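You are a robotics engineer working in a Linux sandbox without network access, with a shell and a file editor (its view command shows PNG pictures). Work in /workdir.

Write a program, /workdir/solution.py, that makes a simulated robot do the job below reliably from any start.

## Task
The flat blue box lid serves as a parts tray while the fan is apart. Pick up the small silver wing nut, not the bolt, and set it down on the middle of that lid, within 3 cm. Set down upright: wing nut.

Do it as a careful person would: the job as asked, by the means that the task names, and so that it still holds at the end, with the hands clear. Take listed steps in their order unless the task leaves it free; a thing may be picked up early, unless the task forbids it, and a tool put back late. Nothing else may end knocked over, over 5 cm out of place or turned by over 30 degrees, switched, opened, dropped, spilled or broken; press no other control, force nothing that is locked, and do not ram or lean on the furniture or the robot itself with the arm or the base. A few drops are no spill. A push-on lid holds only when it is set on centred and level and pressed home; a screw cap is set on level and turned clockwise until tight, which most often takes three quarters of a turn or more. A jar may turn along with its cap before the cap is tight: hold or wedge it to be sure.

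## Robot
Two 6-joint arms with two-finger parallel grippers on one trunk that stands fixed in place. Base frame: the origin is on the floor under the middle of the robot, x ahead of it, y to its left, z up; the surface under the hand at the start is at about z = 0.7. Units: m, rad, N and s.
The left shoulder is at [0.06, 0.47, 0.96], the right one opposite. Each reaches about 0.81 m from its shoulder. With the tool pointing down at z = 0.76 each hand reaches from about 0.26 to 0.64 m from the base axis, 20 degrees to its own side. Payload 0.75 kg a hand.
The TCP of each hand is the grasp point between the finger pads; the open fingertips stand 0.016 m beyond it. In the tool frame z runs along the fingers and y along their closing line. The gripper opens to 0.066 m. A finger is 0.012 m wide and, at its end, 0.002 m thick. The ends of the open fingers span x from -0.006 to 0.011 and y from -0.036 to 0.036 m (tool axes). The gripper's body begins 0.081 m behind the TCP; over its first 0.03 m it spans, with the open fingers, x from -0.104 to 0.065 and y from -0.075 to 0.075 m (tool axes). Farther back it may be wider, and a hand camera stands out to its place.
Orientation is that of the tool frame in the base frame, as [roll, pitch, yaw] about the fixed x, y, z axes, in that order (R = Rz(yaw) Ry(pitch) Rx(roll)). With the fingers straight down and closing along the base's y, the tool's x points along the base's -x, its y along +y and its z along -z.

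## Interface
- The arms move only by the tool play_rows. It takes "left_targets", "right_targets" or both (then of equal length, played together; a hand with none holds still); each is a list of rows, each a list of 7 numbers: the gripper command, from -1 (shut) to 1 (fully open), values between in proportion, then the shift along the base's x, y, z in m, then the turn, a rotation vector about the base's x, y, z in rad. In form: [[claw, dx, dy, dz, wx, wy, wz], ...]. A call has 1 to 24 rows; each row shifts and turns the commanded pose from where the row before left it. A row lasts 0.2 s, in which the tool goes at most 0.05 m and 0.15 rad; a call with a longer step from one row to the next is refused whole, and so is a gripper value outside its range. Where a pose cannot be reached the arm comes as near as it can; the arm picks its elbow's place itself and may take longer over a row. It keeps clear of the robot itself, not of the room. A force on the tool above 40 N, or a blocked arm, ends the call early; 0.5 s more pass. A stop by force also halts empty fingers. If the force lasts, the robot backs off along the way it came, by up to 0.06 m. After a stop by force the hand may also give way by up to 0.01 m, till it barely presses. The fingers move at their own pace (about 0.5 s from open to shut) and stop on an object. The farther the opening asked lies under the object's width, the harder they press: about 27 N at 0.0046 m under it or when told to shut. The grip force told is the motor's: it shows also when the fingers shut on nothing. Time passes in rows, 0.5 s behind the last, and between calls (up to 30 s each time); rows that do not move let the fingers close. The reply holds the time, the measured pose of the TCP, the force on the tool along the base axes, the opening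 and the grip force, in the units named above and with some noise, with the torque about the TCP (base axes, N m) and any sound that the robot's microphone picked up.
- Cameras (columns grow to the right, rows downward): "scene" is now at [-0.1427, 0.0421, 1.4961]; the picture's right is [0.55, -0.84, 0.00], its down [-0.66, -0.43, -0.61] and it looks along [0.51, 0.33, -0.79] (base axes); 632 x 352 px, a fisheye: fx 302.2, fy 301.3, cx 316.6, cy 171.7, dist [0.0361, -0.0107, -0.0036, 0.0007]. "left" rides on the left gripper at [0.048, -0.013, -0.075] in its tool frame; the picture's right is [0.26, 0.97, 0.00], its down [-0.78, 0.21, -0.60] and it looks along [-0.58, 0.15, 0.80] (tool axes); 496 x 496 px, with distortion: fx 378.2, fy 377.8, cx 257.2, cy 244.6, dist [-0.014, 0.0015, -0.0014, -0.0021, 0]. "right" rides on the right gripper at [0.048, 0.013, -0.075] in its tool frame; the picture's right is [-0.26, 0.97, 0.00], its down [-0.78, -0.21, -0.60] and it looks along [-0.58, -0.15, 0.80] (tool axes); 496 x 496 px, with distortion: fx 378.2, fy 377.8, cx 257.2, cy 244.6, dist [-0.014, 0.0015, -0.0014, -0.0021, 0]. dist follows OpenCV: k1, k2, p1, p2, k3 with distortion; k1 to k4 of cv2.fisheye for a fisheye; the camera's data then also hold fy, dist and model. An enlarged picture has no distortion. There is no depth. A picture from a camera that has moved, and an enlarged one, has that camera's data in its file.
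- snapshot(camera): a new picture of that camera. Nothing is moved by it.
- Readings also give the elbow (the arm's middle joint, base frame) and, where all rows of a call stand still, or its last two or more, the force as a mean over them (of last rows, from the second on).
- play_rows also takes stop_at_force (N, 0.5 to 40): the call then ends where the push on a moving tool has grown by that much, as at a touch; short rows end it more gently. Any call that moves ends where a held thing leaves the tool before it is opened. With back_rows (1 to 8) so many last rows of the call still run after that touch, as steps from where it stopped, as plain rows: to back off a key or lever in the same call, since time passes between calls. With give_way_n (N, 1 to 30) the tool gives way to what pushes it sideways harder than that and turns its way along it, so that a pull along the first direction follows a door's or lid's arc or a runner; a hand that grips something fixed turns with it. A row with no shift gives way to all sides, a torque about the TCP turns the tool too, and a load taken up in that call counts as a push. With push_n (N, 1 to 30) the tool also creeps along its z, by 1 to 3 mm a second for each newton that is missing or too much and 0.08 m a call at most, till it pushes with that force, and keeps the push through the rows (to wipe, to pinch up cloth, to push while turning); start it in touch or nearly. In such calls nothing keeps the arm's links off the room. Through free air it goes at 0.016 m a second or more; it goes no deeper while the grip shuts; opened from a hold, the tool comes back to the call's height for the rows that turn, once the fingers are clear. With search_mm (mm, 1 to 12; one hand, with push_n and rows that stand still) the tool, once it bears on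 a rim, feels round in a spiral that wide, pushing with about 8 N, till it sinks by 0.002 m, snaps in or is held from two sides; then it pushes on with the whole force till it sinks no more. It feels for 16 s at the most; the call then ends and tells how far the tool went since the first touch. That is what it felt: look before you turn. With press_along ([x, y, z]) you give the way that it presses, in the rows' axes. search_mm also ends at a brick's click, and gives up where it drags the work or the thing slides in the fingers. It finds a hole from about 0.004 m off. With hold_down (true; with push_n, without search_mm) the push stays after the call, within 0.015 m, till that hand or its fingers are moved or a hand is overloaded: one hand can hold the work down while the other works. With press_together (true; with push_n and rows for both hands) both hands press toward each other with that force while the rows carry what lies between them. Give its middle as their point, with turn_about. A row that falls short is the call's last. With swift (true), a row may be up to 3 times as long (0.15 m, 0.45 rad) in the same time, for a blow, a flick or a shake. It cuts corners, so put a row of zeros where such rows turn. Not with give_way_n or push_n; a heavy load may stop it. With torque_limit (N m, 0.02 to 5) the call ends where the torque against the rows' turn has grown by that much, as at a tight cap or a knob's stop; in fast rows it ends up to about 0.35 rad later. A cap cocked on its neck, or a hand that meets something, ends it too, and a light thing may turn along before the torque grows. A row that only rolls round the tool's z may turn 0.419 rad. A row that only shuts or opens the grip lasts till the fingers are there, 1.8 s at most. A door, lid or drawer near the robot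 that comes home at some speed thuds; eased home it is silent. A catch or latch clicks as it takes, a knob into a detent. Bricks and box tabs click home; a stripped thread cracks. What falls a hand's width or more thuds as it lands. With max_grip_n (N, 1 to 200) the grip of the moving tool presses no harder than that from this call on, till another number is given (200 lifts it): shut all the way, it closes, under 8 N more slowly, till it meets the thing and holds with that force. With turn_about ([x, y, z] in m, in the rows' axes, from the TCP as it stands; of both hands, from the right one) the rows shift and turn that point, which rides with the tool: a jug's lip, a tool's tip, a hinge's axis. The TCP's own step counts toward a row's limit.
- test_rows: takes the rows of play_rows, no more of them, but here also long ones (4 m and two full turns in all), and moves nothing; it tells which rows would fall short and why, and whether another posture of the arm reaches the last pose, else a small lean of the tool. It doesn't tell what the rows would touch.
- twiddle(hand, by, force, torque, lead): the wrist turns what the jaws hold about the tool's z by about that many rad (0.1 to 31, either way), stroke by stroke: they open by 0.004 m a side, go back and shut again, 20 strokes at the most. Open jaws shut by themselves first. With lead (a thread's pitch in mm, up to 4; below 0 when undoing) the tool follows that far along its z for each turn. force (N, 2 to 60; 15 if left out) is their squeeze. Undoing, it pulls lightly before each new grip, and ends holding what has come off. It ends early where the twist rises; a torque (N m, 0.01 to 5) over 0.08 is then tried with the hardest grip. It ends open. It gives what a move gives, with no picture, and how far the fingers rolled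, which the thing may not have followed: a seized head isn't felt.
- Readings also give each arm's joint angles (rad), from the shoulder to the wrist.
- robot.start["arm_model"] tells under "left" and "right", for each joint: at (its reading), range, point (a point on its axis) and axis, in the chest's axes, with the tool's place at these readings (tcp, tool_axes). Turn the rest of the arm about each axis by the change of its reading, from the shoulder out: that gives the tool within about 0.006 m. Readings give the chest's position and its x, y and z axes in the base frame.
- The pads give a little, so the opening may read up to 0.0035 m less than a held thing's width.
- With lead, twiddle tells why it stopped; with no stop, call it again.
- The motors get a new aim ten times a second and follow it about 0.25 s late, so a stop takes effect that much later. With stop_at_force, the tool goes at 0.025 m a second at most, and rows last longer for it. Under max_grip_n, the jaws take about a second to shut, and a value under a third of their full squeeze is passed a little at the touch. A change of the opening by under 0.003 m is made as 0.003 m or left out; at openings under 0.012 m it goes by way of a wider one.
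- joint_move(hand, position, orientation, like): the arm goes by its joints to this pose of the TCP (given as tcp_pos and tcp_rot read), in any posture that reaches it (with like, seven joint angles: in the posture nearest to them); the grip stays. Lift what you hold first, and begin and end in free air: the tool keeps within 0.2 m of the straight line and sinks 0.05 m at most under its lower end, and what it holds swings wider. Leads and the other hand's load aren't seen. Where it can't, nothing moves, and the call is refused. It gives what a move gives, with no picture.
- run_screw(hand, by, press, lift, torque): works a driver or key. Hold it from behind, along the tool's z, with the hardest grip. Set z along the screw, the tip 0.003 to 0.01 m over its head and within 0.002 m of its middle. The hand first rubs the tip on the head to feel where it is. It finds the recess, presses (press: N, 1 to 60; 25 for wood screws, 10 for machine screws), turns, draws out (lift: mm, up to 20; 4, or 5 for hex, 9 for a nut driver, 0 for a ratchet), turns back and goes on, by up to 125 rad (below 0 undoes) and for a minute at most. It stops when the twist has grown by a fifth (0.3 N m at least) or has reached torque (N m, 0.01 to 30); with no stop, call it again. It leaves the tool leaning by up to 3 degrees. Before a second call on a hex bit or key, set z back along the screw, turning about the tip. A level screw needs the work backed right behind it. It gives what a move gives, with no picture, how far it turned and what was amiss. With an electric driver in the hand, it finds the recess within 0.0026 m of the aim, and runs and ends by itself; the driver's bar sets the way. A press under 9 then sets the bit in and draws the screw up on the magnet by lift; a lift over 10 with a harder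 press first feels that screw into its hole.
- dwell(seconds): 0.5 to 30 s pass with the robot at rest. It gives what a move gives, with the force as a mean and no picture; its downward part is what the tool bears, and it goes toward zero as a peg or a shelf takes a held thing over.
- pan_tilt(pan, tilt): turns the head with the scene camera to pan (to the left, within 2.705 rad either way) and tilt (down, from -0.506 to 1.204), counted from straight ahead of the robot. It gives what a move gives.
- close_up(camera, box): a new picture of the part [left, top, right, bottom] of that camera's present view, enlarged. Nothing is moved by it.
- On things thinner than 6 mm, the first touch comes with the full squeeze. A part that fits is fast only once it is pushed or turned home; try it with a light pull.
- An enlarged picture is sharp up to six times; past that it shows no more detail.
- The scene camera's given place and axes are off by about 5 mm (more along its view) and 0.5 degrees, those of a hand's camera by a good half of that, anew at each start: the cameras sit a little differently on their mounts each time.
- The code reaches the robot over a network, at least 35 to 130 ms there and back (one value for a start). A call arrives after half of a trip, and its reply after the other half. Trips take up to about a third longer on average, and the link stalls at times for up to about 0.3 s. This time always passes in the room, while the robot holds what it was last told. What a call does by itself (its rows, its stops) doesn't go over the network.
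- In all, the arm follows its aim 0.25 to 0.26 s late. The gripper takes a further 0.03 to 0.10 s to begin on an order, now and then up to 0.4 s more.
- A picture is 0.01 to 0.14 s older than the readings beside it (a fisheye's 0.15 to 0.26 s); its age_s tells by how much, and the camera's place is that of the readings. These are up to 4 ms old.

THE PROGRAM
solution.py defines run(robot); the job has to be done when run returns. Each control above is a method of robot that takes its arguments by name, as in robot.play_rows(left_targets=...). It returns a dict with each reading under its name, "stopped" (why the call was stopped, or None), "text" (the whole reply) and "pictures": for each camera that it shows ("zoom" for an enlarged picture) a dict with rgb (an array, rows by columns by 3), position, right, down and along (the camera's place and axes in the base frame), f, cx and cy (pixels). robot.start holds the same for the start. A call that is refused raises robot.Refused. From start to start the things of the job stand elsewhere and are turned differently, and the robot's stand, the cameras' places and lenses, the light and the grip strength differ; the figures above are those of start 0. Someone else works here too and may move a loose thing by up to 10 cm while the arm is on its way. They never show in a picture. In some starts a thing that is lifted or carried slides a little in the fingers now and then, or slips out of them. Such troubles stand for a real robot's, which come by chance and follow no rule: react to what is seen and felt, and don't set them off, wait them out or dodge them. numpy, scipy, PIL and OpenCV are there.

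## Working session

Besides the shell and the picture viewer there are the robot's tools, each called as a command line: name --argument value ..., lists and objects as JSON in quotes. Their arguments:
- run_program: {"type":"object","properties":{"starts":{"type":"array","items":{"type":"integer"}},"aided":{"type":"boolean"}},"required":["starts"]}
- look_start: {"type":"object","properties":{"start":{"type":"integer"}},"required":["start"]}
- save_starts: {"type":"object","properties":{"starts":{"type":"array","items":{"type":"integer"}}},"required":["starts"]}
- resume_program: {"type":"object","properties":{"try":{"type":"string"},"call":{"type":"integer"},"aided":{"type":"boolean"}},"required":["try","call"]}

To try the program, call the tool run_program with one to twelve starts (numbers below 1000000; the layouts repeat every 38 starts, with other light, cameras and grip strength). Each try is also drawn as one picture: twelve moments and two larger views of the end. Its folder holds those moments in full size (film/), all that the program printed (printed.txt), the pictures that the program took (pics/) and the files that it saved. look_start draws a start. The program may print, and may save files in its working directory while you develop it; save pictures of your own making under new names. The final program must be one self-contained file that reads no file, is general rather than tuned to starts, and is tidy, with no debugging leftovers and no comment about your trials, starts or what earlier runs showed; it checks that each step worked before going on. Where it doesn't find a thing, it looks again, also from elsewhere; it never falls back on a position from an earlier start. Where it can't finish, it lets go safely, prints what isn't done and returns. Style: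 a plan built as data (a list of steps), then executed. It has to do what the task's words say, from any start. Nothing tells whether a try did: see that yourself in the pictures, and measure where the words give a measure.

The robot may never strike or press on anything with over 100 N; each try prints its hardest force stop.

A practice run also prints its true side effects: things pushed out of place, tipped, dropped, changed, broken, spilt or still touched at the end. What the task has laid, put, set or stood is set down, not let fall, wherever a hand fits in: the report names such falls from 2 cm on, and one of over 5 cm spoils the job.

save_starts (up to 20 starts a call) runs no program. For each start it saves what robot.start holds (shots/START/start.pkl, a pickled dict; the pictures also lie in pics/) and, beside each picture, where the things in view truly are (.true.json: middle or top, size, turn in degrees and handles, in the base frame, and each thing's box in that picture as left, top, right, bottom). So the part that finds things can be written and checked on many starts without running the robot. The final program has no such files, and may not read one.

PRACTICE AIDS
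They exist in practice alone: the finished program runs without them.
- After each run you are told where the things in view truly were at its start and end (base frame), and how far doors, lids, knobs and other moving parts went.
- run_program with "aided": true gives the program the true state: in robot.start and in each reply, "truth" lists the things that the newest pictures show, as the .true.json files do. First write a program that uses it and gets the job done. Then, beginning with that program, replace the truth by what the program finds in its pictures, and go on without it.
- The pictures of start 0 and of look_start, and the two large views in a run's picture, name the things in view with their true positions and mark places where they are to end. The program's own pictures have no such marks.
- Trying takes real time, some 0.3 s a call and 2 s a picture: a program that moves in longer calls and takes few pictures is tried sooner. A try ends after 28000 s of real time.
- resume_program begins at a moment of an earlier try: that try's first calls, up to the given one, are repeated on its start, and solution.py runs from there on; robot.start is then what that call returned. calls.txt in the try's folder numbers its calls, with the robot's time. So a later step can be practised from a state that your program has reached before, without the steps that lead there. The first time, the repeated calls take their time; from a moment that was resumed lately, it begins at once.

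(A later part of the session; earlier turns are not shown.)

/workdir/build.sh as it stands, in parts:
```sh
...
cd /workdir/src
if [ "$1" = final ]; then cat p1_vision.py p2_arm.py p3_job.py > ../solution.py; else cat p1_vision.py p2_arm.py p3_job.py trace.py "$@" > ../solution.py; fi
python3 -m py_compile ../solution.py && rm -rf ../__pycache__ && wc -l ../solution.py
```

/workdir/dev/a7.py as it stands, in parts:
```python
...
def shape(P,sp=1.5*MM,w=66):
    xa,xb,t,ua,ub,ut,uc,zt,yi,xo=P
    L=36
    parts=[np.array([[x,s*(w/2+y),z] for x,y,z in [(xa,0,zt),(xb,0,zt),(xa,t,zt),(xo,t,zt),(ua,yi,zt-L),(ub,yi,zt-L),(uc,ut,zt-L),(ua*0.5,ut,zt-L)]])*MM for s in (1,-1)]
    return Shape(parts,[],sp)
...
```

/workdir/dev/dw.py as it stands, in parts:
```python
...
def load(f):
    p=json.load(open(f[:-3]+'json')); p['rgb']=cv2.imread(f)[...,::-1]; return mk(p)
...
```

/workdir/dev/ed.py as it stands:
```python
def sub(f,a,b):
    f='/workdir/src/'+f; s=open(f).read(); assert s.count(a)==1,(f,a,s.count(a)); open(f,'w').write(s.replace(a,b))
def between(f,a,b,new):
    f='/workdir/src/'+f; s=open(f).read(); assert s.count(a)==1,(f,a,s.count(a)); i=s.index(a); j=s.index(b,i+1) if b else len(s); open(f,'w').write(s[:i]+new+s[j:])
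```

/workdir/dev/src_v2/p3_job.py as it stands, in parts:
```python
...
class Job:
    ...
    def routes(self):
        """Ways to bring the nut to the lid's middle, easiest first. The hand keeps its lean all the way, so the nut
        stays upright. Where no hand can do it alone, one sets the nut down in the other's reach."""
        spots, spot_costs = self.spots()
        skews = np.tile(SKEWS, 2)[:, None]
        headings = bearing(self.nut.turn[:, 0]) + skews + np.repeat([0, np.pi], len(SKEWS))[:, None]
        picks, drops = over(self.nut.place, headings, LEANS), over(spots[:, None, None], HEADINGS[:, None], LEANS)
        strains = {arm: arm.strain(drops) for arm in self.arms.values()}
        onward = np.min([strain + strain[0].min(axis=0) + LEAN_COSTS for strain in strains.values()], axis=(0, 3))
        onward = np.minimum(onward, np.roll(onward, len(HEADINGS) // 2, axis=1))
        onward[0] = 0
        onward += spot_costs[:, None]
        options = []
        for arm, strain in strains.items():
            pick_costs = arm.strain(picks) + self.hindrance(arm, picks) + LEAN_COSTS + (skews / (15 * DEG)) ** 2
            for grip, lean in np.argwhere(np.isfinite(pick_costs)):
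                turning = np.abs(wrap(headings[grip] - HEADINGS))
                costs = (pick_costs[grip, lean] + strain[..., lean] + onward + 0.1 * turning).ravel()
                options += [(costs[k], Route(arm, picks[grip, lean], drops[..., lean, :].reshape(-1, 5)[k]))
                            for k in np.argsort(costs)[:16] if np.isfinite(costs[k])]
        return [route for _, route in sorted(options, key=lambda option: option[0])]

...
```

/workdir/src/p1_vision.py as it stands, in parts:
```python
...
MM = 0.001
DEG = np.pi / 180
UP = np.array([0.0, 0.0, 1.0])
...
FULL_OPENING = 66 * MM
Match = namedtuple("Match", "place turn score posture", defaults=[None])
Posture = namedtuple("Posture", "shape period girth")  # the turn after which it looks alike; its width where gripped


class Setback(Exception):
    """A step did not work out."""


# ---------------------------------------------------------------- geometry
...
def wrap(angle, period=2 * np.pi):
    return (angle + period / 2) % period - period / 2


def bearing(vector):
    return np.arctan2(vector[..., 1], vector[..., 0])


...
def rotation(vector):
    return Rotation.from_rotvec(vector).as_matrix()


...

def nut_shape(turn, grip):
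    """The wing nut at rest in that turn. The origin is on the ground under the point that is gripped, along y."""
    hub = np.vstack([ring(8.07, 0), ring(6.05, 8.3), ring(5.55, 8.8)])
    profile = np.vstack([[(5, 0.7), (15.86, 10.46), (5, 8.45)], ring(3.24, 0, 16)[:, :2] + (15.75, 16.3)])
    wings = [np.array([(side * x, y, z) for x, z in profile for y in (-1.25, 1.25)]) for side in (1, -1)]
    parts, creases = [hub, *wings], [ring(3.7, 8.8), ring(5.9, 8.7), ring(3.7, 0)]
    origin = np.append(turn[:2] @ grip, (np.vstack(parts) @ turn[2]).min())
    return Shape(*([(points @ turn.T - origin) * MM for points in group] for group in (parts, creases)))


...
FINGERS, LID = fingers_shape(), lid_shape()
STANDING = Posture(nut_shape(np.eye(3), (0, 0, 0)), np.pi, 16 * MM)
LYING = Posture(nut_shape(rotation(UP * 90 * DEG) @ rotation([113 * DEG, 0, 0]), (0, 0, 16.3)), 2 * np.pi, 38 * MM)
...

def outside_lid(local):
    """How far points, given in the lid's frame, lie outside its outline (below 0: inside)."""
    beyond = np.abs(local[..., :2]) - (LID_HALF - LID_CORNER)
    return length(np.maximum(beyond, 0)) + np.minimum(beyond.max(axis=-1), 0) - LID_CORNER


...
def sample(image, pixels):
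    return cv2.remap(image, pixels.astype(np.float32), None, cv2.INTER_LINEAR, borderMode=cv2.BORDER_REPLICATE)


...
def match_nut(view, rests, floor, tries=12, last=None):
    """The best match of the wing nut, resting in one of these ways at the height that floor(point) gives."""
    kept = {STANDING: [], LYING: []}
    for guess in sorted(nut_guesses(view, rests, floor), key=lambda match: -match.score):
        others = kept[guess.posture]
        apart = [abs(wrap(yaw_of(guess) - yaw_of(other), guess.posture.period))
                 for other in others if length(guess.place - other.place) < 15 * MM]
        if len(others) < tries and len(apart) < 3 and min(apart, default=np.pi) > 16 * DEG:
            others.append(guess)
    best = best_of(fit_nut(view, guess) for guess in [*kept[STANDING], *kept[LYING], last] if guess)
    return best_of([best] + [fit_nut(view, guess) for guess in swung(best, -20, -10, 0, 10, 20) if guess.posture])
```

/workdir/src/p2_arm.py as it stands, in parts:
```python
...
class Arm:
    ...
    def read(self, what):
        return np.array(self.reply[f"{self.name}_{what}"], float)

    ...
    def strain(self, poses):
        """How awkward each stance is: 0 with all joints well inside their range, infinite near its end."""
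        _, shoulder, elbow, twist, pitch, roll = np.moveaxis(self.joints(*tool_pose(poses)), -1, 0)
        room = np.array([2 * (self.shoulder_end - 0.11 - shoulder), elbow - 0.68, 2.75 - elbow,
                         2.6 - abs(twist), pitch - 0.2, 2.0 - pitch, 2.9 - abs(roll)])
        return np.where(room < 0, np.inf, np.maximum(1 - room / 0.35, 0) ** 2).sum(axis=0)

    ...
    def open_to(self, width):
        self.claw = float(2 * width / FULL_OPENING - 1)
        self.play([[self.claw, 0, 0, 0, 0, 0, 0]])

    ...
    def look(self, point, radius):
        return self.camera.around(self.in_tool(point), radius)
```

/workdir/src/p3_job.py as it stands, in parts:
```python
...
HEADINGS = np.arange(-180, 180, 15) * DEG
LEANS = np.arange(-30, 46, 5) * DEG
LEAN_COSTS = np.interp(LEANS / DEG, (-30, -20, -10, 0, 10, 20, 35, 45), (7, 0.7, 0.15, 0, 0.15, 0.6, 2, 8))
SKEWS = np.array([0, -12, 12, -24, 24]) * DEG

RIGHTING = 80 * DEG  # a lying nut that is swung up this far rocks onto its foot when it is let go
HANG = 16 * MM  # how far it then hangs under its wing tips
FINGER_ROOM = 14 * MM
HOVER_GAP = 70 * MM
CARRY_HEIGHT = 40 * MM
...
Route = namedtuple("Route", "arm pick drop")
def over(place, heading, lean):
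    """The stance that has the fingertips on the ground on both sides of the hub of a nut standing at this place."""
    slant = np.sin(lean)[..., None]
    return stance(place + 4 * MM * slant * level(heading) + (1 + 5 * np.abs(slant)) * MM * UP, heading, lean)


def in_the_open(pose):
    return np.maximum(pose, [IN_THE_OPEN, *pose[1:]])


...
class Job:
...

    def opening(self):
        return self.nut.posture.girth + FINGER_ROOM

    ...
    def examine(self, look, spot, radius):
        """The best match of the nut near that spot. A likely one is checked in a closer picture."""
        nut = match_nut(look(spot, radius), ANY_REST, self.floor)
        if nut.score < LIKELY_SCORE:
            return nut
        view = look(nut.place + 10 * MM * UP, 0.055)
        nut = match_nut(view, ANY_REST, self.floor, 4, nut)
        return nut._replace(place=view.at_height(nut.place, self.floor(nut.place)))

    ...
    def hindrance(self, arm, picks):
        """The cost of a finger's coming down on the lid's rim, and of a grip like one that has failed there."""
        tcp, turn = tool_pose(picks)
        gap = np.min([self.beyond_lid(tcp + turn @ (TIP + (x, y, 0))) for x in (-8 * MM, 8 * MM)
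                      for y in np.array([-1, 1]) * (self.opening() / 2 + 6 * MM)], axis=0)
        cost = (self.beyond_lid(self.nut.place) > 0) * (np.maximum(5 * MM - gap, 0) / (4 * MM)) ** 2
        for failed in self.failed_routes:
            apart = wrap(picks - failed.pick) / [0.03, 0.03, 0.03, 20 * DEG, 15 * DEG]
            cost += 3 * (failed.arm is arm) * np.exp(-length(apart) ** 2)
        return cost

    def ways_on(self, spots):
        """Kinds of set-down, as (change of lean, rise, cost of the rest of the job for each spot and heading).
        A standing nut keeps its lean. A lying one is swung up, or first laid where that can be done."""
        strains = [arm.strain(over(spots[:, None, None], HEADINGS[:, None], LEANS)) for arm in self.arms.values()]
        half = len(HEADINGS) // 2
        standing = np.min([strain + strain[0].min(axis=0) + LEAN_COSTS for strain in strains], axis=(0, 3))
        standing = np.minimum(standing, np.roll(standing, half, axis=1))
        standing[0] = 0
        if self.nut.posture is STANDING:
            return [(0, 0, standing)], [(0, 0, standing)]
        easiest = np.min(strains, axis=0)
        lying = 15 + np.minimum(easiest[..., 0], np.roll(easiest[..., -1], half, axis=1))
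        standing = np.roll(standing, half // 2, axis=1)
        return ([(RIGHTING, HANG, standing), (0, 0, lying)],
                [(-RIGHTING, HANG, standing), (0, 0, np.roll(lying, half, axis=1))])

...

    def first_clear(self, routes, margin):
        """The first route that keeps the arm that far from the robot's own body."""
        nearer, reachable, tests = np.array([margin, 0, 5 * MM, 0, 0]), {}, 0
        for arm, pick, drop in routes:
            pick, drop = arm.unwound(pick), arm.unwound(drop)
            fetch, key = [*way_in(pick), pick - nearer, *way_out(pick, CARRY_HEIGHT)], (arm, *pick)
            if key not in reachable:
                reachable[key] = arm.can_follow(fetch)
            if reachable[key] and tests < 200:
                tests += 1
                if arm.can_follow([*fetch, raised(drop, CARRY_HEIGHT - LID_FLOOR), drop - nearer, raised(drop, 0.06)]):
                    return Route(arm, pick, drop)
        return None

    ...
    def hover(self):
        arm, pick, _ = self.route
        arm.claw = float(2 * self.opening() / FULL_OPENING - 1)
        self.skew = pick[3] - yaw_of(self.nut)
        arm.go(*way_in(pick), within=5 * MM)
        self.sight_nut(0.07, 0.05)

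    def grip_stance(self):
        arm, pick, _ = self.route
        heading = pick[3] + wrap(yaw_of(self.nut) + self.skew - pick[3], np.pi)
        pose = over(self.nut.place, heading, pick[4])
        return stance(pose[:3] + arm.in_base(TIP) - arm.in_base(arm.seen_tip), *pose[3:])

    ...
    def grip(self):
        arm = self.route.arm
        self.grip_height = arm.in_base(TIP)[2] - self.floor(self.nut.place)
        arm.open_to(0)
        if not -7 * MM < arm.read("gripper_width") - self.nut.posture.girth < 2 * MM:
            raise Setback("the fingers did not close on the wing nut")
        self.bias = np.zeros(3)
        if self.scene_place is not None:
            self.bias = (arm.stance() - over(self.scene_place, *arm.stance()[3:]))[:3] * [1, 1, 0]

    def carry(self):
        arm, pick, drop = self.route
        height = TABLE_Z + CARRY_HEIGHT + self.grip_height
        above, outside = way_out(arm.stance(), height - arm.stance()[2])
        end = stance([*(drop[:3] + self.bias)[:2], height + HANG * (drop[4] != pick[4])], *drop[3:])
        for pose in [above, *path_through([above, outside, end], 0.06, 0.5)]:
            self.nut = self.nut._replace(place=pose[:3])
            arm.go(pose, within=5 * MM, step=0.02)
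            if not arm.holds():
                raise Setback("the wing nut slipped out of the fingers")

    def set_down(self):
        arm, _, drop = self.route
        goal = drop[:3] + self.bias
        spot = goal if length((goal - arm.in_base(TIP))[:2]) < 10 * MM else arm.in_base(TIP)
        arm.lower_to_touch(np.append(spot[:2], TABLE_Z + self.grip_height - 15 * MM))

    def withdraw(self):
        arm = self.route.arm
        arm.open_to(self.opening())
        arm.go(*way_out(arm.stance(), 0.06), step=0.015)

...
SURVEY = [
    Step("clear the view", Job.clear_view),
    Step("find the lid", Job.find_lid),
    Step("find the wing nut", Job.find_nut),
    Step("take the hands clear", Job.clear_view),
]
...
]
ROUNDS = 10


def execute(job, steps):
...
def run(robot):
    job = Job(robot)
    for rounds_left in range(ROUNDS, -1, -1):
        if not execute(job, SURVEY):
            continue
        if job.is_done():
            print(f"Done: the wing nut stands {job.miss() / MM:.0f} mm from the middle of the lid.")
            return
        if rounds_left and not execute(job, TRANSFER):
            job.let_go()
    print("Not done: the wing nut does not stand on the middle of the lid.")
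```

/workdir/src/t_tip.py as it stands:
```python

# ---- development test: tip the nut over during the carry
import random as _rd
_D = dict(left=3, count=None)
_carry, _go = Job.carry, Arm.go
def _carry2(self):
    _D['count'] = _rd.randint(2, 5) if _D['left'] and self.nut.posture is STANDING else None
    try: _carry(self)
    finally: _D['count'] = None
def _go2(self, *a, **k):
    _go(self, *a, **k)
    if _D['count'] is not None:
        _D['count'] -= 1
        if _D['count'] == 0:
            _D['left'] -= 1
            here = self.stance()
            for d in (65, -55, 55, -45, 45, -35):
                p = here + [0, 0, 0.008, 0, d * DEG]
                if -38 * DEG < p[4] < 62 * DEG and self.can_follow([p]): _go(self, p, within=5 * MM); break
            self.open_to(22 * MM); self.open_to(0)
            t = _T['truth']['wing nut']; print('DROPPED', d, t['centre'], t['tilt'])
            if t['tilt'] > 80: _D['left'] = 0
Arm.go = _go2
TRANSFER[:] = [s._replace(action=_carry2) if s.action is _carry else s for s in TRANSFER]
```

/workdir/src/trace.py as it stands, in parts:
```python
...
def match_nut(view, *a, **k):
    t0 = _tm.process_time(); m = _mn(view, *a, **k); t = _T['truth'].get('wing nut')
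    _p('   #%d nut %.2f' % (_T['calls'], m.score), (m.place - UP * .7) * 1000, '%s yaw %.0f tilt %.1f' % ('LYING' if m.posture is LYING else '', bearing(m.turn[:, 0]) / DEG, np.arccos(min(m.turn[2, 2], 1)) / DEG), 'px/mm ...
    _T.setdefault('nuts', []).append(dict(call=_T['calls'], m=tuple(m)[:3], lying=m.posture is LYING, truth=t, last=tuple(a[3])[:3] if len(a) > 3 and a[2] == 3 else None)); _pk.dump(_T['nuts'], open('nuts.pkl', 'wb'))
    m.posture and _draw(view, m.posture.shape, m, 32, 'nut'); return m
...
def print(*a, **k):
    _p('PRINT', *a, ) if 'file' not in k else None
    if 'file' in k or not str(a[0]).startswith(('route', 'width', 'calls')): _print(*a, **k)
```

```bash
cd /workdir/dev; for s in 85 87 88; do echo "#### $s"; awk '/DROPPED.* 114/{c=1} c' ../runs/021_start$s/trace.txt | grep -v "^PRINT\| test " | awk '/route/{print} /== grip/{print a; print b; print c; n=4} n>0{print; n--} {a=b;b=c;c=$0}' | cut -c1-170 | head -36; done
```

```text
#### 85
== choose a hand and a route #91
   route left (0.444 0.221 h-192 l-30) -> (0.479 0.210 h-105 l50) 
                     true wing nut [0.454, 0.219, 0.725] -110.0 114
                     true box lid [0.49, 0.212, 0.712] -6.0 0
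   #114 nut 0.71 [439.7 218.3  15.5] LYING yaw 158 tilt 0.8 px/mm 5.7 cpu 0.3 ([0.454, 0.219, 0.725], -110.0, 114)
== grip the hub #114
      #115 l n1 tip [437.4 214.4  21.7] w 0.0 F [-3.  -0.9  1.3] t 138.2  
                     true wing nut [0.61, 0.212, 0.725] -9.0 114
                     true box lid [0.492, 0.225, 0.712] -7.0 0
== choose a hand and a route #126
   route left (0.602 0.203 h94 l-20) -> (0.482 0.224 h60 l-20) 
      #139 l n2 tip [609.5 205.7  27. ] w 52.5 F [-8.2  2.4  2.1] t 172.3  
      #140 l n1 tip [607.7 204.4  27.6] w 52.5 F [11.5 -4.1 -8.9] t 173.1  
   #141 nut 0.63 [610.1 205.4  17.7] LYING yaw -100 tilt 2.2 px/mm 5.8 cpu 0.3 ([0.61, 0.212, 0.725], -9.0, 114)
== grip the hub #141
      #142 l n1 tip [608.4 203.8  31.5] w 0.0 F [15.4 -6.  -7.3] t 174.5  
                     true wing nut [0.595, 0.222, 0.725] -103.0 114
!! Setback('the fingers did not close on the wing nut')
== choose a hand and a route #148
   route left (0.584 0.221 h-195 l-30) -> (0.482 0.223 h-105 l50) 
      #174 l n2 tip [588.8 219.9  25.3] w 51.3 F [ 9.6 -3.6 13.1] t 219.1  
      #175 l n1 tip [588.6 219.9  25.5] w 51.3 F [-1.3  3.5  8.6] t 219.9  
   #176 nut 0.72 [587.8 220.4  20.4] LYING yaw 164 tilt 2.1 px/mm 5.8 cpu 0.3 ([0.595, 0.221, 0.725], -103.0, 114)
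== grip the hub #176
      #177 l n1 tip [586.1 216.   25.5] w 6.5 F [-5.3  1.6  8.3] t 221.6  
                     true wing nut [0.599, 0.209, 0.725] -63.0 110
                     true box lid [0.493, 0.231, 0.712] -6.0 0
== choose a hand and a route #194
   route left (0.587 0.197 h-150 l-30) -> (0.481 0.221 h-105 l50) 
                     true box lid [0.491, 0.223, 0.712] -7.0 0
      #212 l n1 tip [590.8 195.1  23.5] w 52.1 F [ 18.9 -15.7  -9.2] t 266.5  
   #213 nut 0.65 [589.  195.9  18.5] LYING yaw -156 tilt 1.4 px/mm 5.8 cpu 0.2 ([0.598, 0.2, 0.725], -64.0, 114)
== grip the hub #213
      #214 l n1 tip [590.1 196.1  23.7] w 0.0 F [ 4.1 -2.6 -6.6] t 267.7  
                     true wing nut [0.617, 0.212, 0.726] -145.0 90
!! Setback('the fingers did not close on the wing nut')
#### 87
== choose a hand and a route #54
   route left (0.301 -0.011 h-193 l0) -> (0.399 0.121 h-180 l0) 
      #101 l n2 tip [302.5 -16.5  28. ] w 51.2 F [  8.3 -14.   10.5] t 98.8  
      #102 l n1 tip [302.5 -16.4  28.1] w 51.5 F [ 3.5 -6.   6.7] t 99.5  
   #103 nut 0.63 [298.  -13.1  18.1] LYING yaw 170 tilt 4.8 px/mm 5.4 cpu 0.3 ([0.311, -0.018, 0.725], 76.0, 114)
== grip the hub #103
      #104 l n1 tip [300.6 -15.7  27.3] w 0.0 F [ 2.1 -7.4  3.7] t 101.3  
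                     true wing nut [0.315, -0.013, 0.726] 67.0 96
                     true box lid [0.405, 0.12, 0.712] -144.0 0
== choose a hand and a route #114
   route left (0.307 -0.000 h94 l-30) -> (0.396 0.116 h30 l50) 
                     true wing nut [0.311, -0.009, 0.725] 18.0 114
      #137 l n1 tip [320.3  -0.   30.6] w 51.5 F [-2.1  2.8  7.9] t 142.2  
   #138 nut 0.63 [323.8   2.4  19.6] LYING yaw 114 tilt 4.0 px/mm 5.7 cpu 0.2 ([0.311, -0.009, 0.725], 18.0, 114)
== grip the hub #138
      #139 l n1 tip [319.5   0.5  29.5] w 7.0 F [ 1.  -1.6  6.5] t 143.7  
                     true wing nut [0.3, -0.012, 0.728] 61.0 126
                     true box lid [0.406, 0.112, 0.712] -144.0 0
== choose a hand and a route #155
   route left (0.279 -0.007 h-29 l0) -> (0.386 0.111 h-15 l0) 
      #204 l n2 tip [275.3 -10.5  29.3] w 51.8 F [-9.9 20.4  8.7] t 204.1  
      #205 l n1 tip [275.5 -10.6  29.3] w 52.4 F [  5.7 -11.3   3.7] t 204.9  
   #206 nut 0.61 [278.7 -13.4  17.9] LYING yaw 157 tilt 6.1 px/mm 5.3 cpu 0.3 ([0.286, -0.014, 0.725], 63.0, 114)
== grip the hub #206
      #207 l n1 tip [274.4  -8.1  27.4] w 0.0 F [ 0.1 -0.3  2.7] t 206.4  
                     true wing nut [0.293, -0.021, 0.726] 66.0 90
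!! Setback('the fingers did not close on the wing nut')
== choose a hand and a route #285
   route left (0.285 -0.018 h-21 l20) -> (0.381 0.105 h0 l20) 
== choose a hand and a route #310
   route left (0.283 -0.018 h-201 l0) -> (0.380 0.105 h-195 l0) 
== choose a hand and a route #420
   route right (0.283 -0.018 h157 l0) -> (0.300 -0.020 h165 l0) 
== choose a hand and a route #452
   route right (0.283 -0.017 h-21 l0) -> (0.300 -0.020 h-15 l0) 
#### 88
== choose a hand and a route #89
   route left (0.357 0.074 h-78 l0) -> (0.372 0.140 h-105 l0) 
                     true box lid [0.368, 0.14, 0.712] -14.0 0
      #114 l n1 tip [351.8  71.9  21.6] w 52.1 F [ 1.8 -1.4  4.3] t 121.4  
   #115 nut 0.67 [353.5  73.1  22.9] LYING yaw -79 tilt 2.6 px/mm 5.8 cpu 0.3 ([0.355, 0.08, 0.725], 9.0, 114)
== grip the hub #115
      #116 l n1 tip [351.1  71.6  21.7] w 36.5 F [ 6.4 -8.2  4.8] t 122.7  
                     true wing nut [0.353, 0.081, 0.725] 3.0 114
                     true box lid [0.372, 0.141, 0.712] -14.0 0
== choose a hand and a route #145
   route left (0.372 0.142 h-113 l-30) -> (0.375 0.138 h-120 l50) 
                     true box lid [0.373, 0.139, 0.712] -13.0 0
      #165 l n1 tip [361.6 143.8  20.5] w 52.4 F [ 2.3 -2.3  2.7] t 177.9  
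   #166 nut 0.65 [364.3 138.4  16.8] LYING yaw -111 tilt 1.6 px/mm 5.7 cpu 0.3 ([0.373, 0.144, 0.725], -23.0, 114)
== grip the hub #166
      #167 l n1 tip [360.4 144.8  20.7] w 6.5 F [-2.8  5.2  3.1] t 179.4  
                     true wing nut [0.363, 0.156, 0.725] -65.0 111
                     true box lid [0.374, 0.139, 0.712] -13.0 0
== choose a hand and a route #180
   route left (0.347 0.161 h30 l45) -> (0.358 0.146 h30 l-35) 
      #212 l n2 tip [344.7 169.5  20.1] w 51.7 F [-2.1  7.1 15.5] t 227.7  
      #213 l n1 tip [345.1 169.4  20.5] w 51.7 F [-0.8 -0.9  6.6] t 228.5  
   #214 nut 0.59 [335.9 168.4  18.8] LYING yaw -150 tilt 1.9 px/mm 6.4 cpu 0.4 ([0.348, 0.164, 0.725], -62.0, 114)
== grip the hub #214
      #215 l n1 tip [345.1 170.5  20.5] w 36.1 F [ 0.1 -4.3  4.6] t 230.4  
== carry the wing nut over the lid #215
      #216 l n3 tip [345.2 171.7  39.5] w 27.7 F [  4.6 -11.7 -11.4] t 231.6  
== choose a hand and a route #224
   route left (0.341 0.161 h33 l45) -> (0.358 0.146 h30 l-35) 
      #256 l n2 tip [339.4 170.2  20.2] w 52.4 F [-5.  10.2  9.9] t 273.5  
      #257 l n1 tip [336.9 174.4  20.1] w 52.4 F [ 4.7 -8.5  1.4] t 274.2  
   #258 nut 0.63 [329.6 168.4  19. ] LYING yaw -145 tilt 2.6 px/mm 6.5 cpu 0.4 ([0.342, 0.164, 0.725], -58.0, 114)
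== grip the hub #258
      #259 l n1 tip [336.3 175.4  20. ] w 34.2 F [ 3.3 -8.2 -0.7] t 276.1  
                     true wing nut [0.339, 0.165, 0.725] -75.0 114
                     true box lid [0.357, 0.149, 0.712] -14.0 0
```

```bash
cd /workdir/dev; cat > b14.py <<'EOF'
import glob,pickle,sys,numpy as np
from scipy.spatial.transform import Rotation as Ro
np.set_printoptions(precision=1,suppress=True,linewidth=200)
out=[]
for d in sorted(sum([glob.glob('/workdir/runs/%s_*'%p) for p in sys.argv[1:]],[])):
    try: log=pickle.load(open(d+'/log.pkl','rb'))
    except Exception: continue
    seg=[]
    for k,kw,r in log:
        if k!='play_rows': continue
        h='left' if 'left_targets' in kw else 'right'
        t=[t for t in r.get('truth') or [] if t['name']=='wing nut']
        if kw[h+'_targets'][-1][0]==-1 and r[h+'_gripper_width']>0.005:
            if t:
                R=Ro.from_euler('xyz',r[h+'_tcp_rot']).as_matrix(); tip=r[h+'_tcp_pos']+R@[.0037,0,.016]
                seg.append((r['time_s'],(tip[2]-t[0]['centre'][2])*1000,r[h+'_gripper_width']*1000,t[0]['tilt'],t[0]['centre'][2]))
        elif seg:
            s=np.array(seg); out.append((d[-11:],s)); seg=[]
tot=[]
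for d,s in out:
    if len(s)<4: continue
    base=s[1,1]; e=s[1:,1].max()-base; tot.append(s[-1,1]-s[0,1])
    if tot[-1]>3.5: print(d,'T %.0f'%(s[-1,0]-s[0,0]),s[:12,1]-s[0,1],'w',s[[0,-1],2],'tilt',s[:,3].max())
print(len(tot),np.histogram(tot,[-9,-2,0,2,4,6,8,10,20])[0])
EOF
python3 b14.py 013 014 015 017 018 019 | cut -c1-170
```

```text
014_start30 T 15 [0.  0.3 0.2 0.4 4.8 4.7 4.3 4.5 4.7 4.  4.7 4.7] w [11.5 11.5] tilt 2.0
014_start34 T 18 [0.  0.5 1.7 1.4 2.5 3.6 3.1 4.1 3.3 3.1 3.  3. ] w [11.6 11.6] tilt 3.0
015_start34 T 17 [0.  0.7 0.7 1.5 3.  3.  3.4 3.2 3.7 3.4 4.  3.8] w [11.6 11.6] tilt 2.0
017_start46 T 26 [ 0.  -0.3  0.  -0.3 -0.8 -1.6 -0.8  1.3  3.6  3.6  3.4  3.4] w [11.7 11.7] tilt 3.0
019_start72 T 16 [0.  2.6 2.6 2.5 5.8 8.4 8.6 9.2 9.6 9.7 9.6 9.4] w [11.8 11.5] tilt 2.0
84 [ 5 31 31 15  1  0  1  0]
```

```bash
cd /workdir/dev; cat > /tmp/e.py <<'EOF'
from ed import *
f='p1_vision.py'
between(f,'Posture = namedtuple','\n\n\nclass Setback','''# A way the nut can rest: its shape, the turn after which it looks alike, the opening that goes round its hub,
# the height of the ledge that the fingertips come down on, and the swing that stands it up.
Posture = namedtuple("Posture", "shape period opening ledge swing")''')
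between(f,'def nut_shape(turn, grip):','    hub = np.vstack','''def nut_shape(tilt, about, grip):
    """The wing nut at rest, tipped toward x about a level line (0: across the wings, 90: along them; in degrees).
    The origin is on the ground, under the point so many millimetres up the hub that is gripped along y."""
    turn = Rotation.from_euler("zy", [about, tilt], degrees=True).as_matrix()
''')
sub(f,'origin = np.append(turn[:2] @ grip,','origin = np.append(turn[:2, 2] * grip,')
between(f,'STANDING = Posture(','\n\n\ndef outside_lid','''STANDING = Posture(nut_shape(0, 0, 0), np.pi, 30 * MM, 0, 0)
POSTURES = [STANDING,
            Posture(nut_shape(50, 0, 4), 2 * np.pi, 30 * MM, 0, 45 * DEG),
            Posture(nut_shape(90, 90, 7), 2 * np.pi, 22 * MM, 6 * MM, 70 * DEG),
            Posture(nut_shape(113, 90, 8), 2 * np.pi, 22 * MM, 6 * MM, 80 * DEG)]
ANY_REST = [Match(None, rotation(UP * yaw), 0.0, posture) for posture in POSTURES
            for yaw in np.arange(0, posture.period, 6 * DEG)]''')
sub(f,'kept = {STANDING: [], LYING: []}','kept = {posture: [] for posture in POSTURES}')
sub(f,'for guess in [*kept[STANDING], *kept[LYING], last] if guess)','for guess in sum(kept.values(), [last]) if guess)')

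f='p3_job.py'
between(f,'LEAN_COSTS = np.interp','SKEWS =','')
between(f,'RIGHTING = 80','HOVER_GAP','\n')
sub(f,'SKEWS = np.array([0, -12, 12, -24, 24]) * DEG\n\n','SKEWS = np.array([0, -12, 12, -24, 24]) * DEG\n')
sub(f,'def in_the_open(pose):','''def lean_cost(lean):
    """A leaning hand comes near the table with its body."""
    return np.interp(lean / DEG, (-36, -20, -10, 0, 10, 20, 35, 51), (11, 0.7, 0.15, 0, 0.15, 0.6, 2, 11), np.inf, np.inf)


def in_the_open(pose):''')
sub(f,'''    def opening(self):
        return self.nut.posture.girth + FINGER_ROOM''','''    def over_nut(self, heading, lean):
        return over(self.nut.place + self.nut.posture.ledge * UP, heading, lean)''')
sub(f,'''        nut = match_nut(look(spot, radius), ANY_REST, self.floor)
''','''        may_lie = self.failed_routes or self.failed_searches
        nut = match_nut(look(spot, radius), [rest for rest in ANY_REST if may_lie or rest.posture is STANDING], self.floor)
''')
sub(f,'(self.opening() / 2 + 6 * MM)','(self.nut.posture.opening / 2 + 6 * MM)')
between(f,'    def ways_on(self, spots):','    def first_clear','''    def ways_on(self, spots, side):
        """Kinds of set-down, each a change of lean and the cost of the rest of the job for each spot and heading.
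        A standing nut keeps its lean. A fallen one is swung up, or first laid where that can be done."""
        strains = np.array([arm.strain(over(spots[:, None, None], HEADINGS[:, None], LEANS))
                            for arm in self.arms.values()])
        swing, half = side * self.nut.posture.swing, len(HEADINGS) // 2
        standing = (strains + strains[:, :1].min(axis=2, keepdims=True) + lean_cost(LEANS)).min(axis=(0, 3))
        standing = np.minimum(standing, np.roll(standing, half, axis=1))
        standing[0] = 0
        if not swing:
            return [(0, standing)]
        ahead, behind = ((strains + lean_cost(LEANS + sign * swing)).min(axis=(0, 3)) for sign in (1, -1))
        return [(swing, standing.min(axis=1, keepdims=True)), (0, 20 + np.minimum(ahead, np.roll(behind, half, axis=1)))]

    def routes(self):
        """Ways to bring the nut to the lid's middle, easiest first. Where no hand can do it alone, one sets the
        nut down in the other's reach."""
        spots, spot_costs = self.spots()
        options = []
        for side in (1, -1):
            picks = self.over_nut(bearing(side * self.nut.turn[:, 0]) + SKEWS[:, None], LEANS)
            for arm, (swing, onward) in product(self.arms.values(), self.ways_on(spots, side)):
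                pick_costs = (arm.strain(picks) + self.hindrance(arm, picks) + (SKEWS[:, None] / (15 * DEG)) ** 2
                              + np.maximum(lean_cost(LEANS), lean_cost(LEANS + swing)))
                drops = over(spots[:, None] + self.nut.posture.ledge * UP, HEADINGS, (LEANS + swing)[:, None, None])
                drop_costs = arm.strain(drops) + onward + spot_costs[:, None]
                for grip, lean in np.argwhere(np.isfinite(pick_costs)):
                    turning = np.abs(wrap(picks[grip, lean, 3] - HEADINGS))
                    costs = (pick_costs[grip, lean] + drop_costs[lean] + 0.1 * turning).ravel()
                    options += [(costs[k], Route(arm, picks[grip, lean], drops[lean].reshape(-1, 5)[k]))
                                for k in np.argsort(costs)[:16] if np.isfinite(costs[k])]
        return [route for _, route in sorted(options, key=lambda option: option[0])]

''')
sub(f,'float(2 * self.opening() / FULL_OPENING - 1)','float(2 * self.nut.posture.opening / FULL_OPENING - 1)')
sub(f,'pose = over(self.nut.place, heading, pick[4])','pose = self.over_nut(heading, pick[4])')
sub(f,'''        if not -7 * MM < arm.read("gripper_width") - self.nut.posture.girth < 2 * MM:
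            raise Setback("the fingers did not close on the wing nut")''','''        if not 8 * MM < arm.read("gripper_width") < 18 * MM:
            raise Setback("the fingers did not close on the hub")''')
sub(f,'''        arm, pick, drop = self.route
        height =''','''        arm, _, drop = self.route
        height =''')
sub(f,'height + HANG * (drop[4] != pick[4])]','height]')
sub(f,'arm.open_to(self.opening())','arm.open_to(STANDING.opening)')
sub(f,'''        if not execute(job, SURVEY):
            continue
''','''        if job.failed_searches == SEARCHES:
            break
        if not execute(job, SURVEY):
            continue
''')
sub(f,'ROUNDS = 10\n','ROUNDS, SEARCHES = 10, 3\n')
f='trace.py'
sub(f,"'LYING' if m.posture is LYING else ''","'P%d' % POSTURES.index(m.posture or STANDING)")
sub(f,"lying=m.posture is LYING","posture=POSTURES.index(m.posture or STANDING)")
sub('t_tip.py',"for d in (65, -55, 55, -45, 45, -35):","for d in _rd.sample((30, -30, 20, -20), 4):")
sub('t_tip.py',"left=3","left=4")
sub('t_tip.py',"t['tilt'] > 80","t['tilt'] > 40")
EOF
PYTHONPATH=. python3 /tmp/e.py; cd ..; ./build.sh final; cd dev; sed -i 's/LYING if sys.argv\[1\]==.L. else STANDING/POSTURES[int(sys.argv[1])]/' b13.py;  python3 b13.py 3 | tail -4| cut -c1-250; python3 b13.py 1 | tail -3| cut -c1-250; python3 b13.py 0 | tail -2| cut -c1-250; python3 -c "
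import sys; sys.path[:0]=['/workdir/src']; sys.dont_write_bytecode=True
from p1_vision import *
np.set_printoptions(precision=1,suppress=True)
for p in POSTURES: print([(q.min(0)*1000,q.max(0)*1000) for q in p.shape.parts[:2]], p.shape.parts[2][:,2].min()*1000)"; cd ..; ./build.sh t_tip.py
```

```text
952 ../solution.py
6  | l (0.386 -0.020 h-36 l45)->(0.426 0.055 h75 l-35) 0.9s
7  | l (0.369 0.075 h-10 l0)->(0.353 0.161 h30 l0) | l (0.351 0.160 h-150 l45)->(0.355 0.162 h-150 l-35) 1.0s
44  | l (0.417 0.021 h23 l15)->(0.427 0.056 h-90 l15) | l (0.427 0.056 h90 l-5)->(0.427 0.057 h90 l-5) | l (0.427 0.056 h90 l-5)->(0.427 0.057 h90 l-5) | l (0.427 0.056 h90 l-5)->(0.427 0.057 h90 l-5) | l (0.427 0.056 h90 l-5)->(0.427 0.057 h90 l-5) 
[ 0 39 20  0  0  1]
6  | l (0.385 -0.019 h-48 l25)->(0.428 0.057 h-165 l-20) 0.4s
7  | l (0.368 0.075 h-10 l-15)->(0.355 0.162 h15 l30) 0.5s
[ 0 51  9]
7  | l (0.369 0.075 h-10 l0)->(0.353 0.161 h-15 l0) 0.3s
[ 0 52  8]
[(array([-8., -8.,  0.]), array([8. , 8. , 8.8])), (array([ 5. , -1.2,  0.7]), array([18.9,  1.2, 19.5]))] 0.7
[(array([-8.2, -8. ,  0. ]), array([ 7.2,  8. , 16.1])), (array([ 0.7, -1.2,  0.7]), array([22.8,  1.2,  7.8]))] 10.43238428141048
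[(array([-7., -8.,  0.]), array([ 1.8,  8. , 16.1])), (array([-6.3,  5. ,  6.8]), array([12.5, 18.9,  9.3]))] 6.781140744244631
[(array([-10.5,  -8. ,   0. ]), array([ 2.9,  8. , 16.2])), (array([-7.2,  5. ,  0. ]), array([11.1, 18.9,  9.7]))] 0.0241141300073231
1050 ../solution.py
```

```bash
cd /workdir/dev; cat > /tmp/e.py <<'EOF'
from ed import *
f='p3_job.py'
sub(f,'''        options = []
        for side in (1, -1):
            picks = self.over_nut(bearing(side * self.nut.turn[:, 0]) + SKEWS[:, None], LEANS)''','''        skews = SKEWS[:, None] if self.nut.posture is STANDING else np.zeros((1, 1))
        options = []
        for side in (1, -1):
            picks = self.over_nut(bearing(side * self.nut.turn[:, 0]) + skews, LEANS)''')
sub(f,'(SKEWS[:, None] / (15 * DEG)) ** 2','(skews / (15 * DEG)) ** 2')
EOF
PYTHONPATH=. python3 /tmp/e.py; cd ..; ./build.sh final; cd dev; python3 b13.py 3 | tail -2| cut -c1-250; cd ..; ./build.sh t_tip.py
```

```text
953 ../solution.py
44  | l (0.417 0.021 h23 l15)->(0.427 0.056 h-90 l15) | l (0.427 0.056 h90 l-5)->(0.427 0.057 h90 l-5) | l (0.427 0.056 h90 l-5)->(0.427 0.057 h90 l-5) | l (0.427 0.056 h90 l-5)->(0.427 0.057 h90 l-5) | l (0.427 0.056 h90 l-5)->(0.427 0.057 h90 l-5) 
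[ 0 23 34  1  0  2]
1051 ../solution.py
```

run_program --starts '[90,91,92,93,94,95]' --aided true

```text
start 90: the program ran to its end; ended at 581 s after 339 calls; force stops 0; side effects: none; picture: runs/022_start90/film.png
truly, at the start (base frame, m): box lid middle [0.34, 0.038, 0.712], turned -162.0 degrees; bolt middle [0.45, -0.22, 0.709], turned -90.0 degrees; paint brush middle [0.56, -0.33, 0.708], turned 5.0 degrees; sponge middle [0.68, -0.165, 0.716]; washing up bowl middle [0.79, 0.09, 0.775], turned -90.0 degrees
truly, at the end (base frame, m): wing nut middle [0.345, 0.042, 0.729], turned -148.0 degrees; box lid middle [0.342, 0.038, 0.712], turned -162.0 degrees; bolt middle [0.45, -0.22, 0.709], turned -90.0 degrees; paint brush middle [0.56, -0.33, 0.708], turned 5.0 degrees; fourth rim clip of the small front guard middle [0.647, -0.523, 0.779], turned to 70.0 degrees (shut 0.0, open 70.0)
truly, parts that move: fourth rim clip of the small front guard turns from 0 (shut) to 70 (open) degrees: 70 at the start, 70 to 70 on the way, 70 at the end
Could not come nearer: the wing nut is not where it was.
DROPPED 30 [0.302, -0.204, 0.705] 114
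Could not carry the wing nut over the lid: the wing nut slipped out of the fingers.
Could not put the fingers round the hub: the wing nut is not where it was.
Could not put the fingers round the hub: the wing nut is not where it was.
Could not grip the hub: the fingers did not close on the hub.
While letting go: the right arm was stopped: stopped in row 1 (right hand): the held thing left the tool; the commanded pose is now the measured one.
Could not put the fingers round the hub: the wing nut is not where it was.
Could not grip the hub: the fingers did not close on the hub.
Could not put the fingers round the hub: the wing nut is not where it was.
Done: the wing nut stands 3 mm from the middle of the lid.

start 91: the program ran to its end; ended at 547 s after 376 calls; force stops 0; side effects: wing nut tipped; picture: runs/022_start91/film.png
truly, at the start (base frame, m): wing nut middle [0.318, -0.166, 0.71], turned 137.0 degrees; box lid middle [0.455, 0.125, 0.712], turned -162.0 degrees; bolt middle [0.55, -0.17, 0.709], turned -90.0 degrees; paint brush middle [0.66, -0.28, 0.708], turned 5.0 degrees
truly, at the end (base frame, m): wing nut middle [0.507, 0.129, 0.725], turned 93.0 degrees; box lid middle [0.46, 0.121, 0.712], turned -162.0 degrees; bolt middle [0.55, -0.17, 0.709], turned -90.0 degrees; paint brush middle [0.66, -0.28, 0.708], turned 5.0 degrees
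truly, parts that move: fourth rim clip of the small front guard turns from 0 (shut) to 70 (open) degrees: 70 at the start, 70 to 70 on the way, 70 at the end
Could not hover over the wing nut: the wing nut is not where it was.
DROPPED -20 [0.395, 0.031, 0.725] 114
Could not carry the wing nut over the lid: the wing nut slipped out of the fingers.
Could not put the fingers round the hub: the wing nut is not where it was.
Could not grip the hub: the fingers did not close on the hub.
Could not put the fingers round the hub: the wing nut is not where it was.
Could not grip the hub: the fingers did not close on the hub.
Could not grip the hub: the fingers did not close on the hub.
Could not grip the hub: the fingers did not close on the hub.
Could not grip the hub: the fingers did not close on the hub.
Not done: the wing nut does not stand on the middle of the lid.

start 92: the program ran to its end; ended at 1113 s after 459 calls; force stops 0; side effects: wing nut tipped; wing nut was let fall 3 cm into its place; picture: runs/022_start92/film.png
truly, at the start (base frame, m): box lid middle [0.407, 0.108, 0.712], turned -140.0 degrees; bolt middle [0.5, -0.22, 0.709], turned -90.0 degrees; paint brush middle [0.61, -0.33, 0.708], turned 5.0 degrees; sponge middle [0.73, -0.165, 0.716]
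truly, at the end (base frame, m): box lid middle [0.407, 0.108, 0.712], turned -140.0 degrees; bolt middle [0.5, -0.22, 0.709], turned -90.0 degrees; paint brush middle [0.61, -0.33, 0.708], turned 5.0 degrees; fourth rim clip of the small front guard middle [0.697, -0.523, 0.779], turned to 70.0 degrees (shut 0.0, open 70.0)
truly, parts that move: fourth rim clip of the small front guard turns from 0 (shut) to 70 (open) degrees: 70 at the start, 70 to 70 on the way, 70 at the end
DROPPED 30 [0.328, -0.114, 0.711] 50
Could not carry the wing nut over the lid: the wing nut slipped out of the fingers.
Could not come nearer: the wing nut is not where it was.
Could not choose a hand and a route: no hand can bring the wing nut to the lid.
Could not choose a hand and a route: no hand can bring the wing nut to the lid.
Could not hover over the wing nut: the wing nut is not where it was.
Could not hover over the wing nut: the wing nut is not where it was.
Could not hover over the wing nut: the wing nut is not where it was.
Could not come nearer: the wing nut is not where it was.
Could not hover over the wing nut: the wing nut is not where it was.
Could not choose a hand and a route: no hand can bring the wing nut to the lid.
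Not done: the wing nut does not stand on the middle of the lid.

start 93: the program ran to its end; ended at 507 s after 364 calls; force stops 0; side effects: wing nut tipped; picture: runs/022_start93/film.png
truly, at the start (base frame, m): box lid middle [0.361, 0.149, 0.712], turned 66.0 degrees; bolt middle [0.45, -0.17, 0.709], turned -90.0 degrees; paint brush middle [0.56, -0.28, 0.708], turned 5.0 degrees; sponge middle [0.68, -0.115, 0.716]; washing up bowl middle [0.79, 0.14, 0.775], turned -90.0 degrees
truly, at the end (base frame, m): wing nut middle [0.297, -0.121, 0.706], turned 140.0 degrees; box lid middle [0.361, 0.149, 0.712], turned 66.0 degrees; paint brush middle [0.56, -0.28, 0.708], turned 5.0 degrees; bolt middle [0.45, -0.17, 0.709], turned -90.0 degrees; fourth rim clip of the small front guard middle [0.647, -0.473, 0.779], turned to 70.0 degrees (shut 0.0, open 70.0)
truly, parts that move: fourth rim clip of the small front guard turns from 0 (shut) to 70 (open) degrees: 70 at the start, 70 to 70 on the way, 70 at the end
DROPPED -20 [0.316, -0.15, 0.705] 114
Could not carry the wing nut over the lid: the wing nut slipped out of the fingers.
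Could not put the fingers round the hub: the wing nut is not where it was.
Could not carry the wing nut over the lid: the right arm was stopped: stopped in row 3 (right hand): the held thing left the tool; the commanded pose is now the measured one.
Could not grip the hub: the fingers did not close on the hub.
Could not grip the hub: the fingers did not close on the hub.
Could not grip the hub: the fingers did not close on the hub.
While letting go: the right arm was stopped: stopped in row 2 (right hand): the held thing left the tool; the commanded pose is now the measured one.
Could not carry the wing nut over the lid: the right arm was stopped: stopped in row 3 (right hand): the held thing left the tool; the commanded pose is now the measured one.
Could not grip the hub: the fingers did not close on the hub.
Could not grip the hub: the fingers did not close on the hub.
While letting go: the right arm was stopped: stopped in row 2 (right hand): the held thing left the tool; the commanded pose is now the measured one.
Could not put the fingers round the hub: a finger rests on something.
Not done: the wing nut does not stand on the middle of the lid.

start 94: the program ran to its end; ended at 391 s after 335 calls; force stops 0; side effects: none; picture: runs/022_start94/film.png
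truly, at the start (base frame, m): wing nut middle [0.245, -0.06, 0.71], turned 171.0 degrees; box lid middle [0.38, 0.225, 0.712], turned -172.0 degrees; bolt middle [0.45, -0.12, 0.709], turned -90.0 degrees; paint brush middle [0.56, -0.23, 0.708], turned 5.0 degrees
truly, at the end (base frame, m): wing nut middle [0.381, 0.22, 0.729], turned -153.0 degrees; box lid middle [0.384, 0.22, 0.712], turned -172.0 degrees; fourth rim clip of the small front guard middle [0.647, -0.423, 0.779], turned to 70.0 degrees (shut 0.0, open 70.0); paint brush middle [0.56, -0.23, 0.708], turned 5.0 degrees; bolt middle [0.45, -0.12, 0.709], turned -90.0 degrees; black sling bag middle [0.531, -0.696, 0.722]
truly, parts that move: fourth rim clip of the small front guard turns from 0 (shut) to 70 (open) degrees: 70 at the start, 70 to 70 on the way, 70 at the end; fifth rim clip of the small front guard turns from 0 (shut) to 70 (open) degrees: 70 at the start, 70 to 70 on the way, 70 at the end
DROPPED -30 [0.391, 0.267, 0.725] 114
Could not carry the wing nut over the lid: the wing nut slipped out of the fingers.
Could not grip the hub: the fingers did not close on the hub.
Could not put the fingers round the hub: the wing nut is not where it was.
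Could not grip the hub: the fingers did not close on the hub.
Done: the wing nut stands 4 mm from the middle of the lid.

start 95: the program ran to its end; ended at 240 s after 155 calls; force stops 0; side effects: none; picture: runs/022_start95/film.png
truly, at the start (base frame, m): wing nut middle [0.403, -0.214, 0.71], turned -76.0 degrees; box lid middle [0.338, 0.045, 0.712], turned -88.0 degrees; bolt middle [0.45, -0.22, 0.709], turned -90.0 degrees; paint brush middle [0.56, -0.33, 0.708], turned 5.0 degrees; washing up bowl middle [0.79, 0.09, 0.775], turned -90.0 degrees; sponge middle [0.68, -0.165, 0.716]; fourth rim clip of the small front guard middle [0.647, -0.523, 0.779], turned to 70.0 degrees (shut 0.0, open 70.0)
truly, at the end (base frame, m): wing nut middle [0.344, 0.047, 0.729], turned -86.0 degrees; box lid middle [0.337, 0.047, 0.712], turned -88.0 degrees; bolt middle [0.45, -0.22, 0.709], turned -90.0 degrees; paint brush middle [0.56, -0.33, 0.708], turned 5.0 degrees; fourth rim clip of the small front guard middle [0.647, -0.523, 0.779], turned to 70.0 degrees (shut 0.0, open 70.0)
truly, parts that move: fourth rim clip of the small front guard turns from 0 (shut) to 70 (open) degrees: 70 at the start, 70 to 70 on the way, 70 at the end
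Could not come nearer: the wing nut is not where it was.
DROPPED 20 [0.357, -0.19, 0.71] 0
Could not carry the wing nut over the lid: the wing nut slipped out of the fingers.
DROPPED 20 [0.344, -0.028, 0.729] 0
Could not carry the wing nut over the lid: the wing nut slipped out of the fingers.
Done: the wing nut stands 6 mm from the middle of the lid.
```

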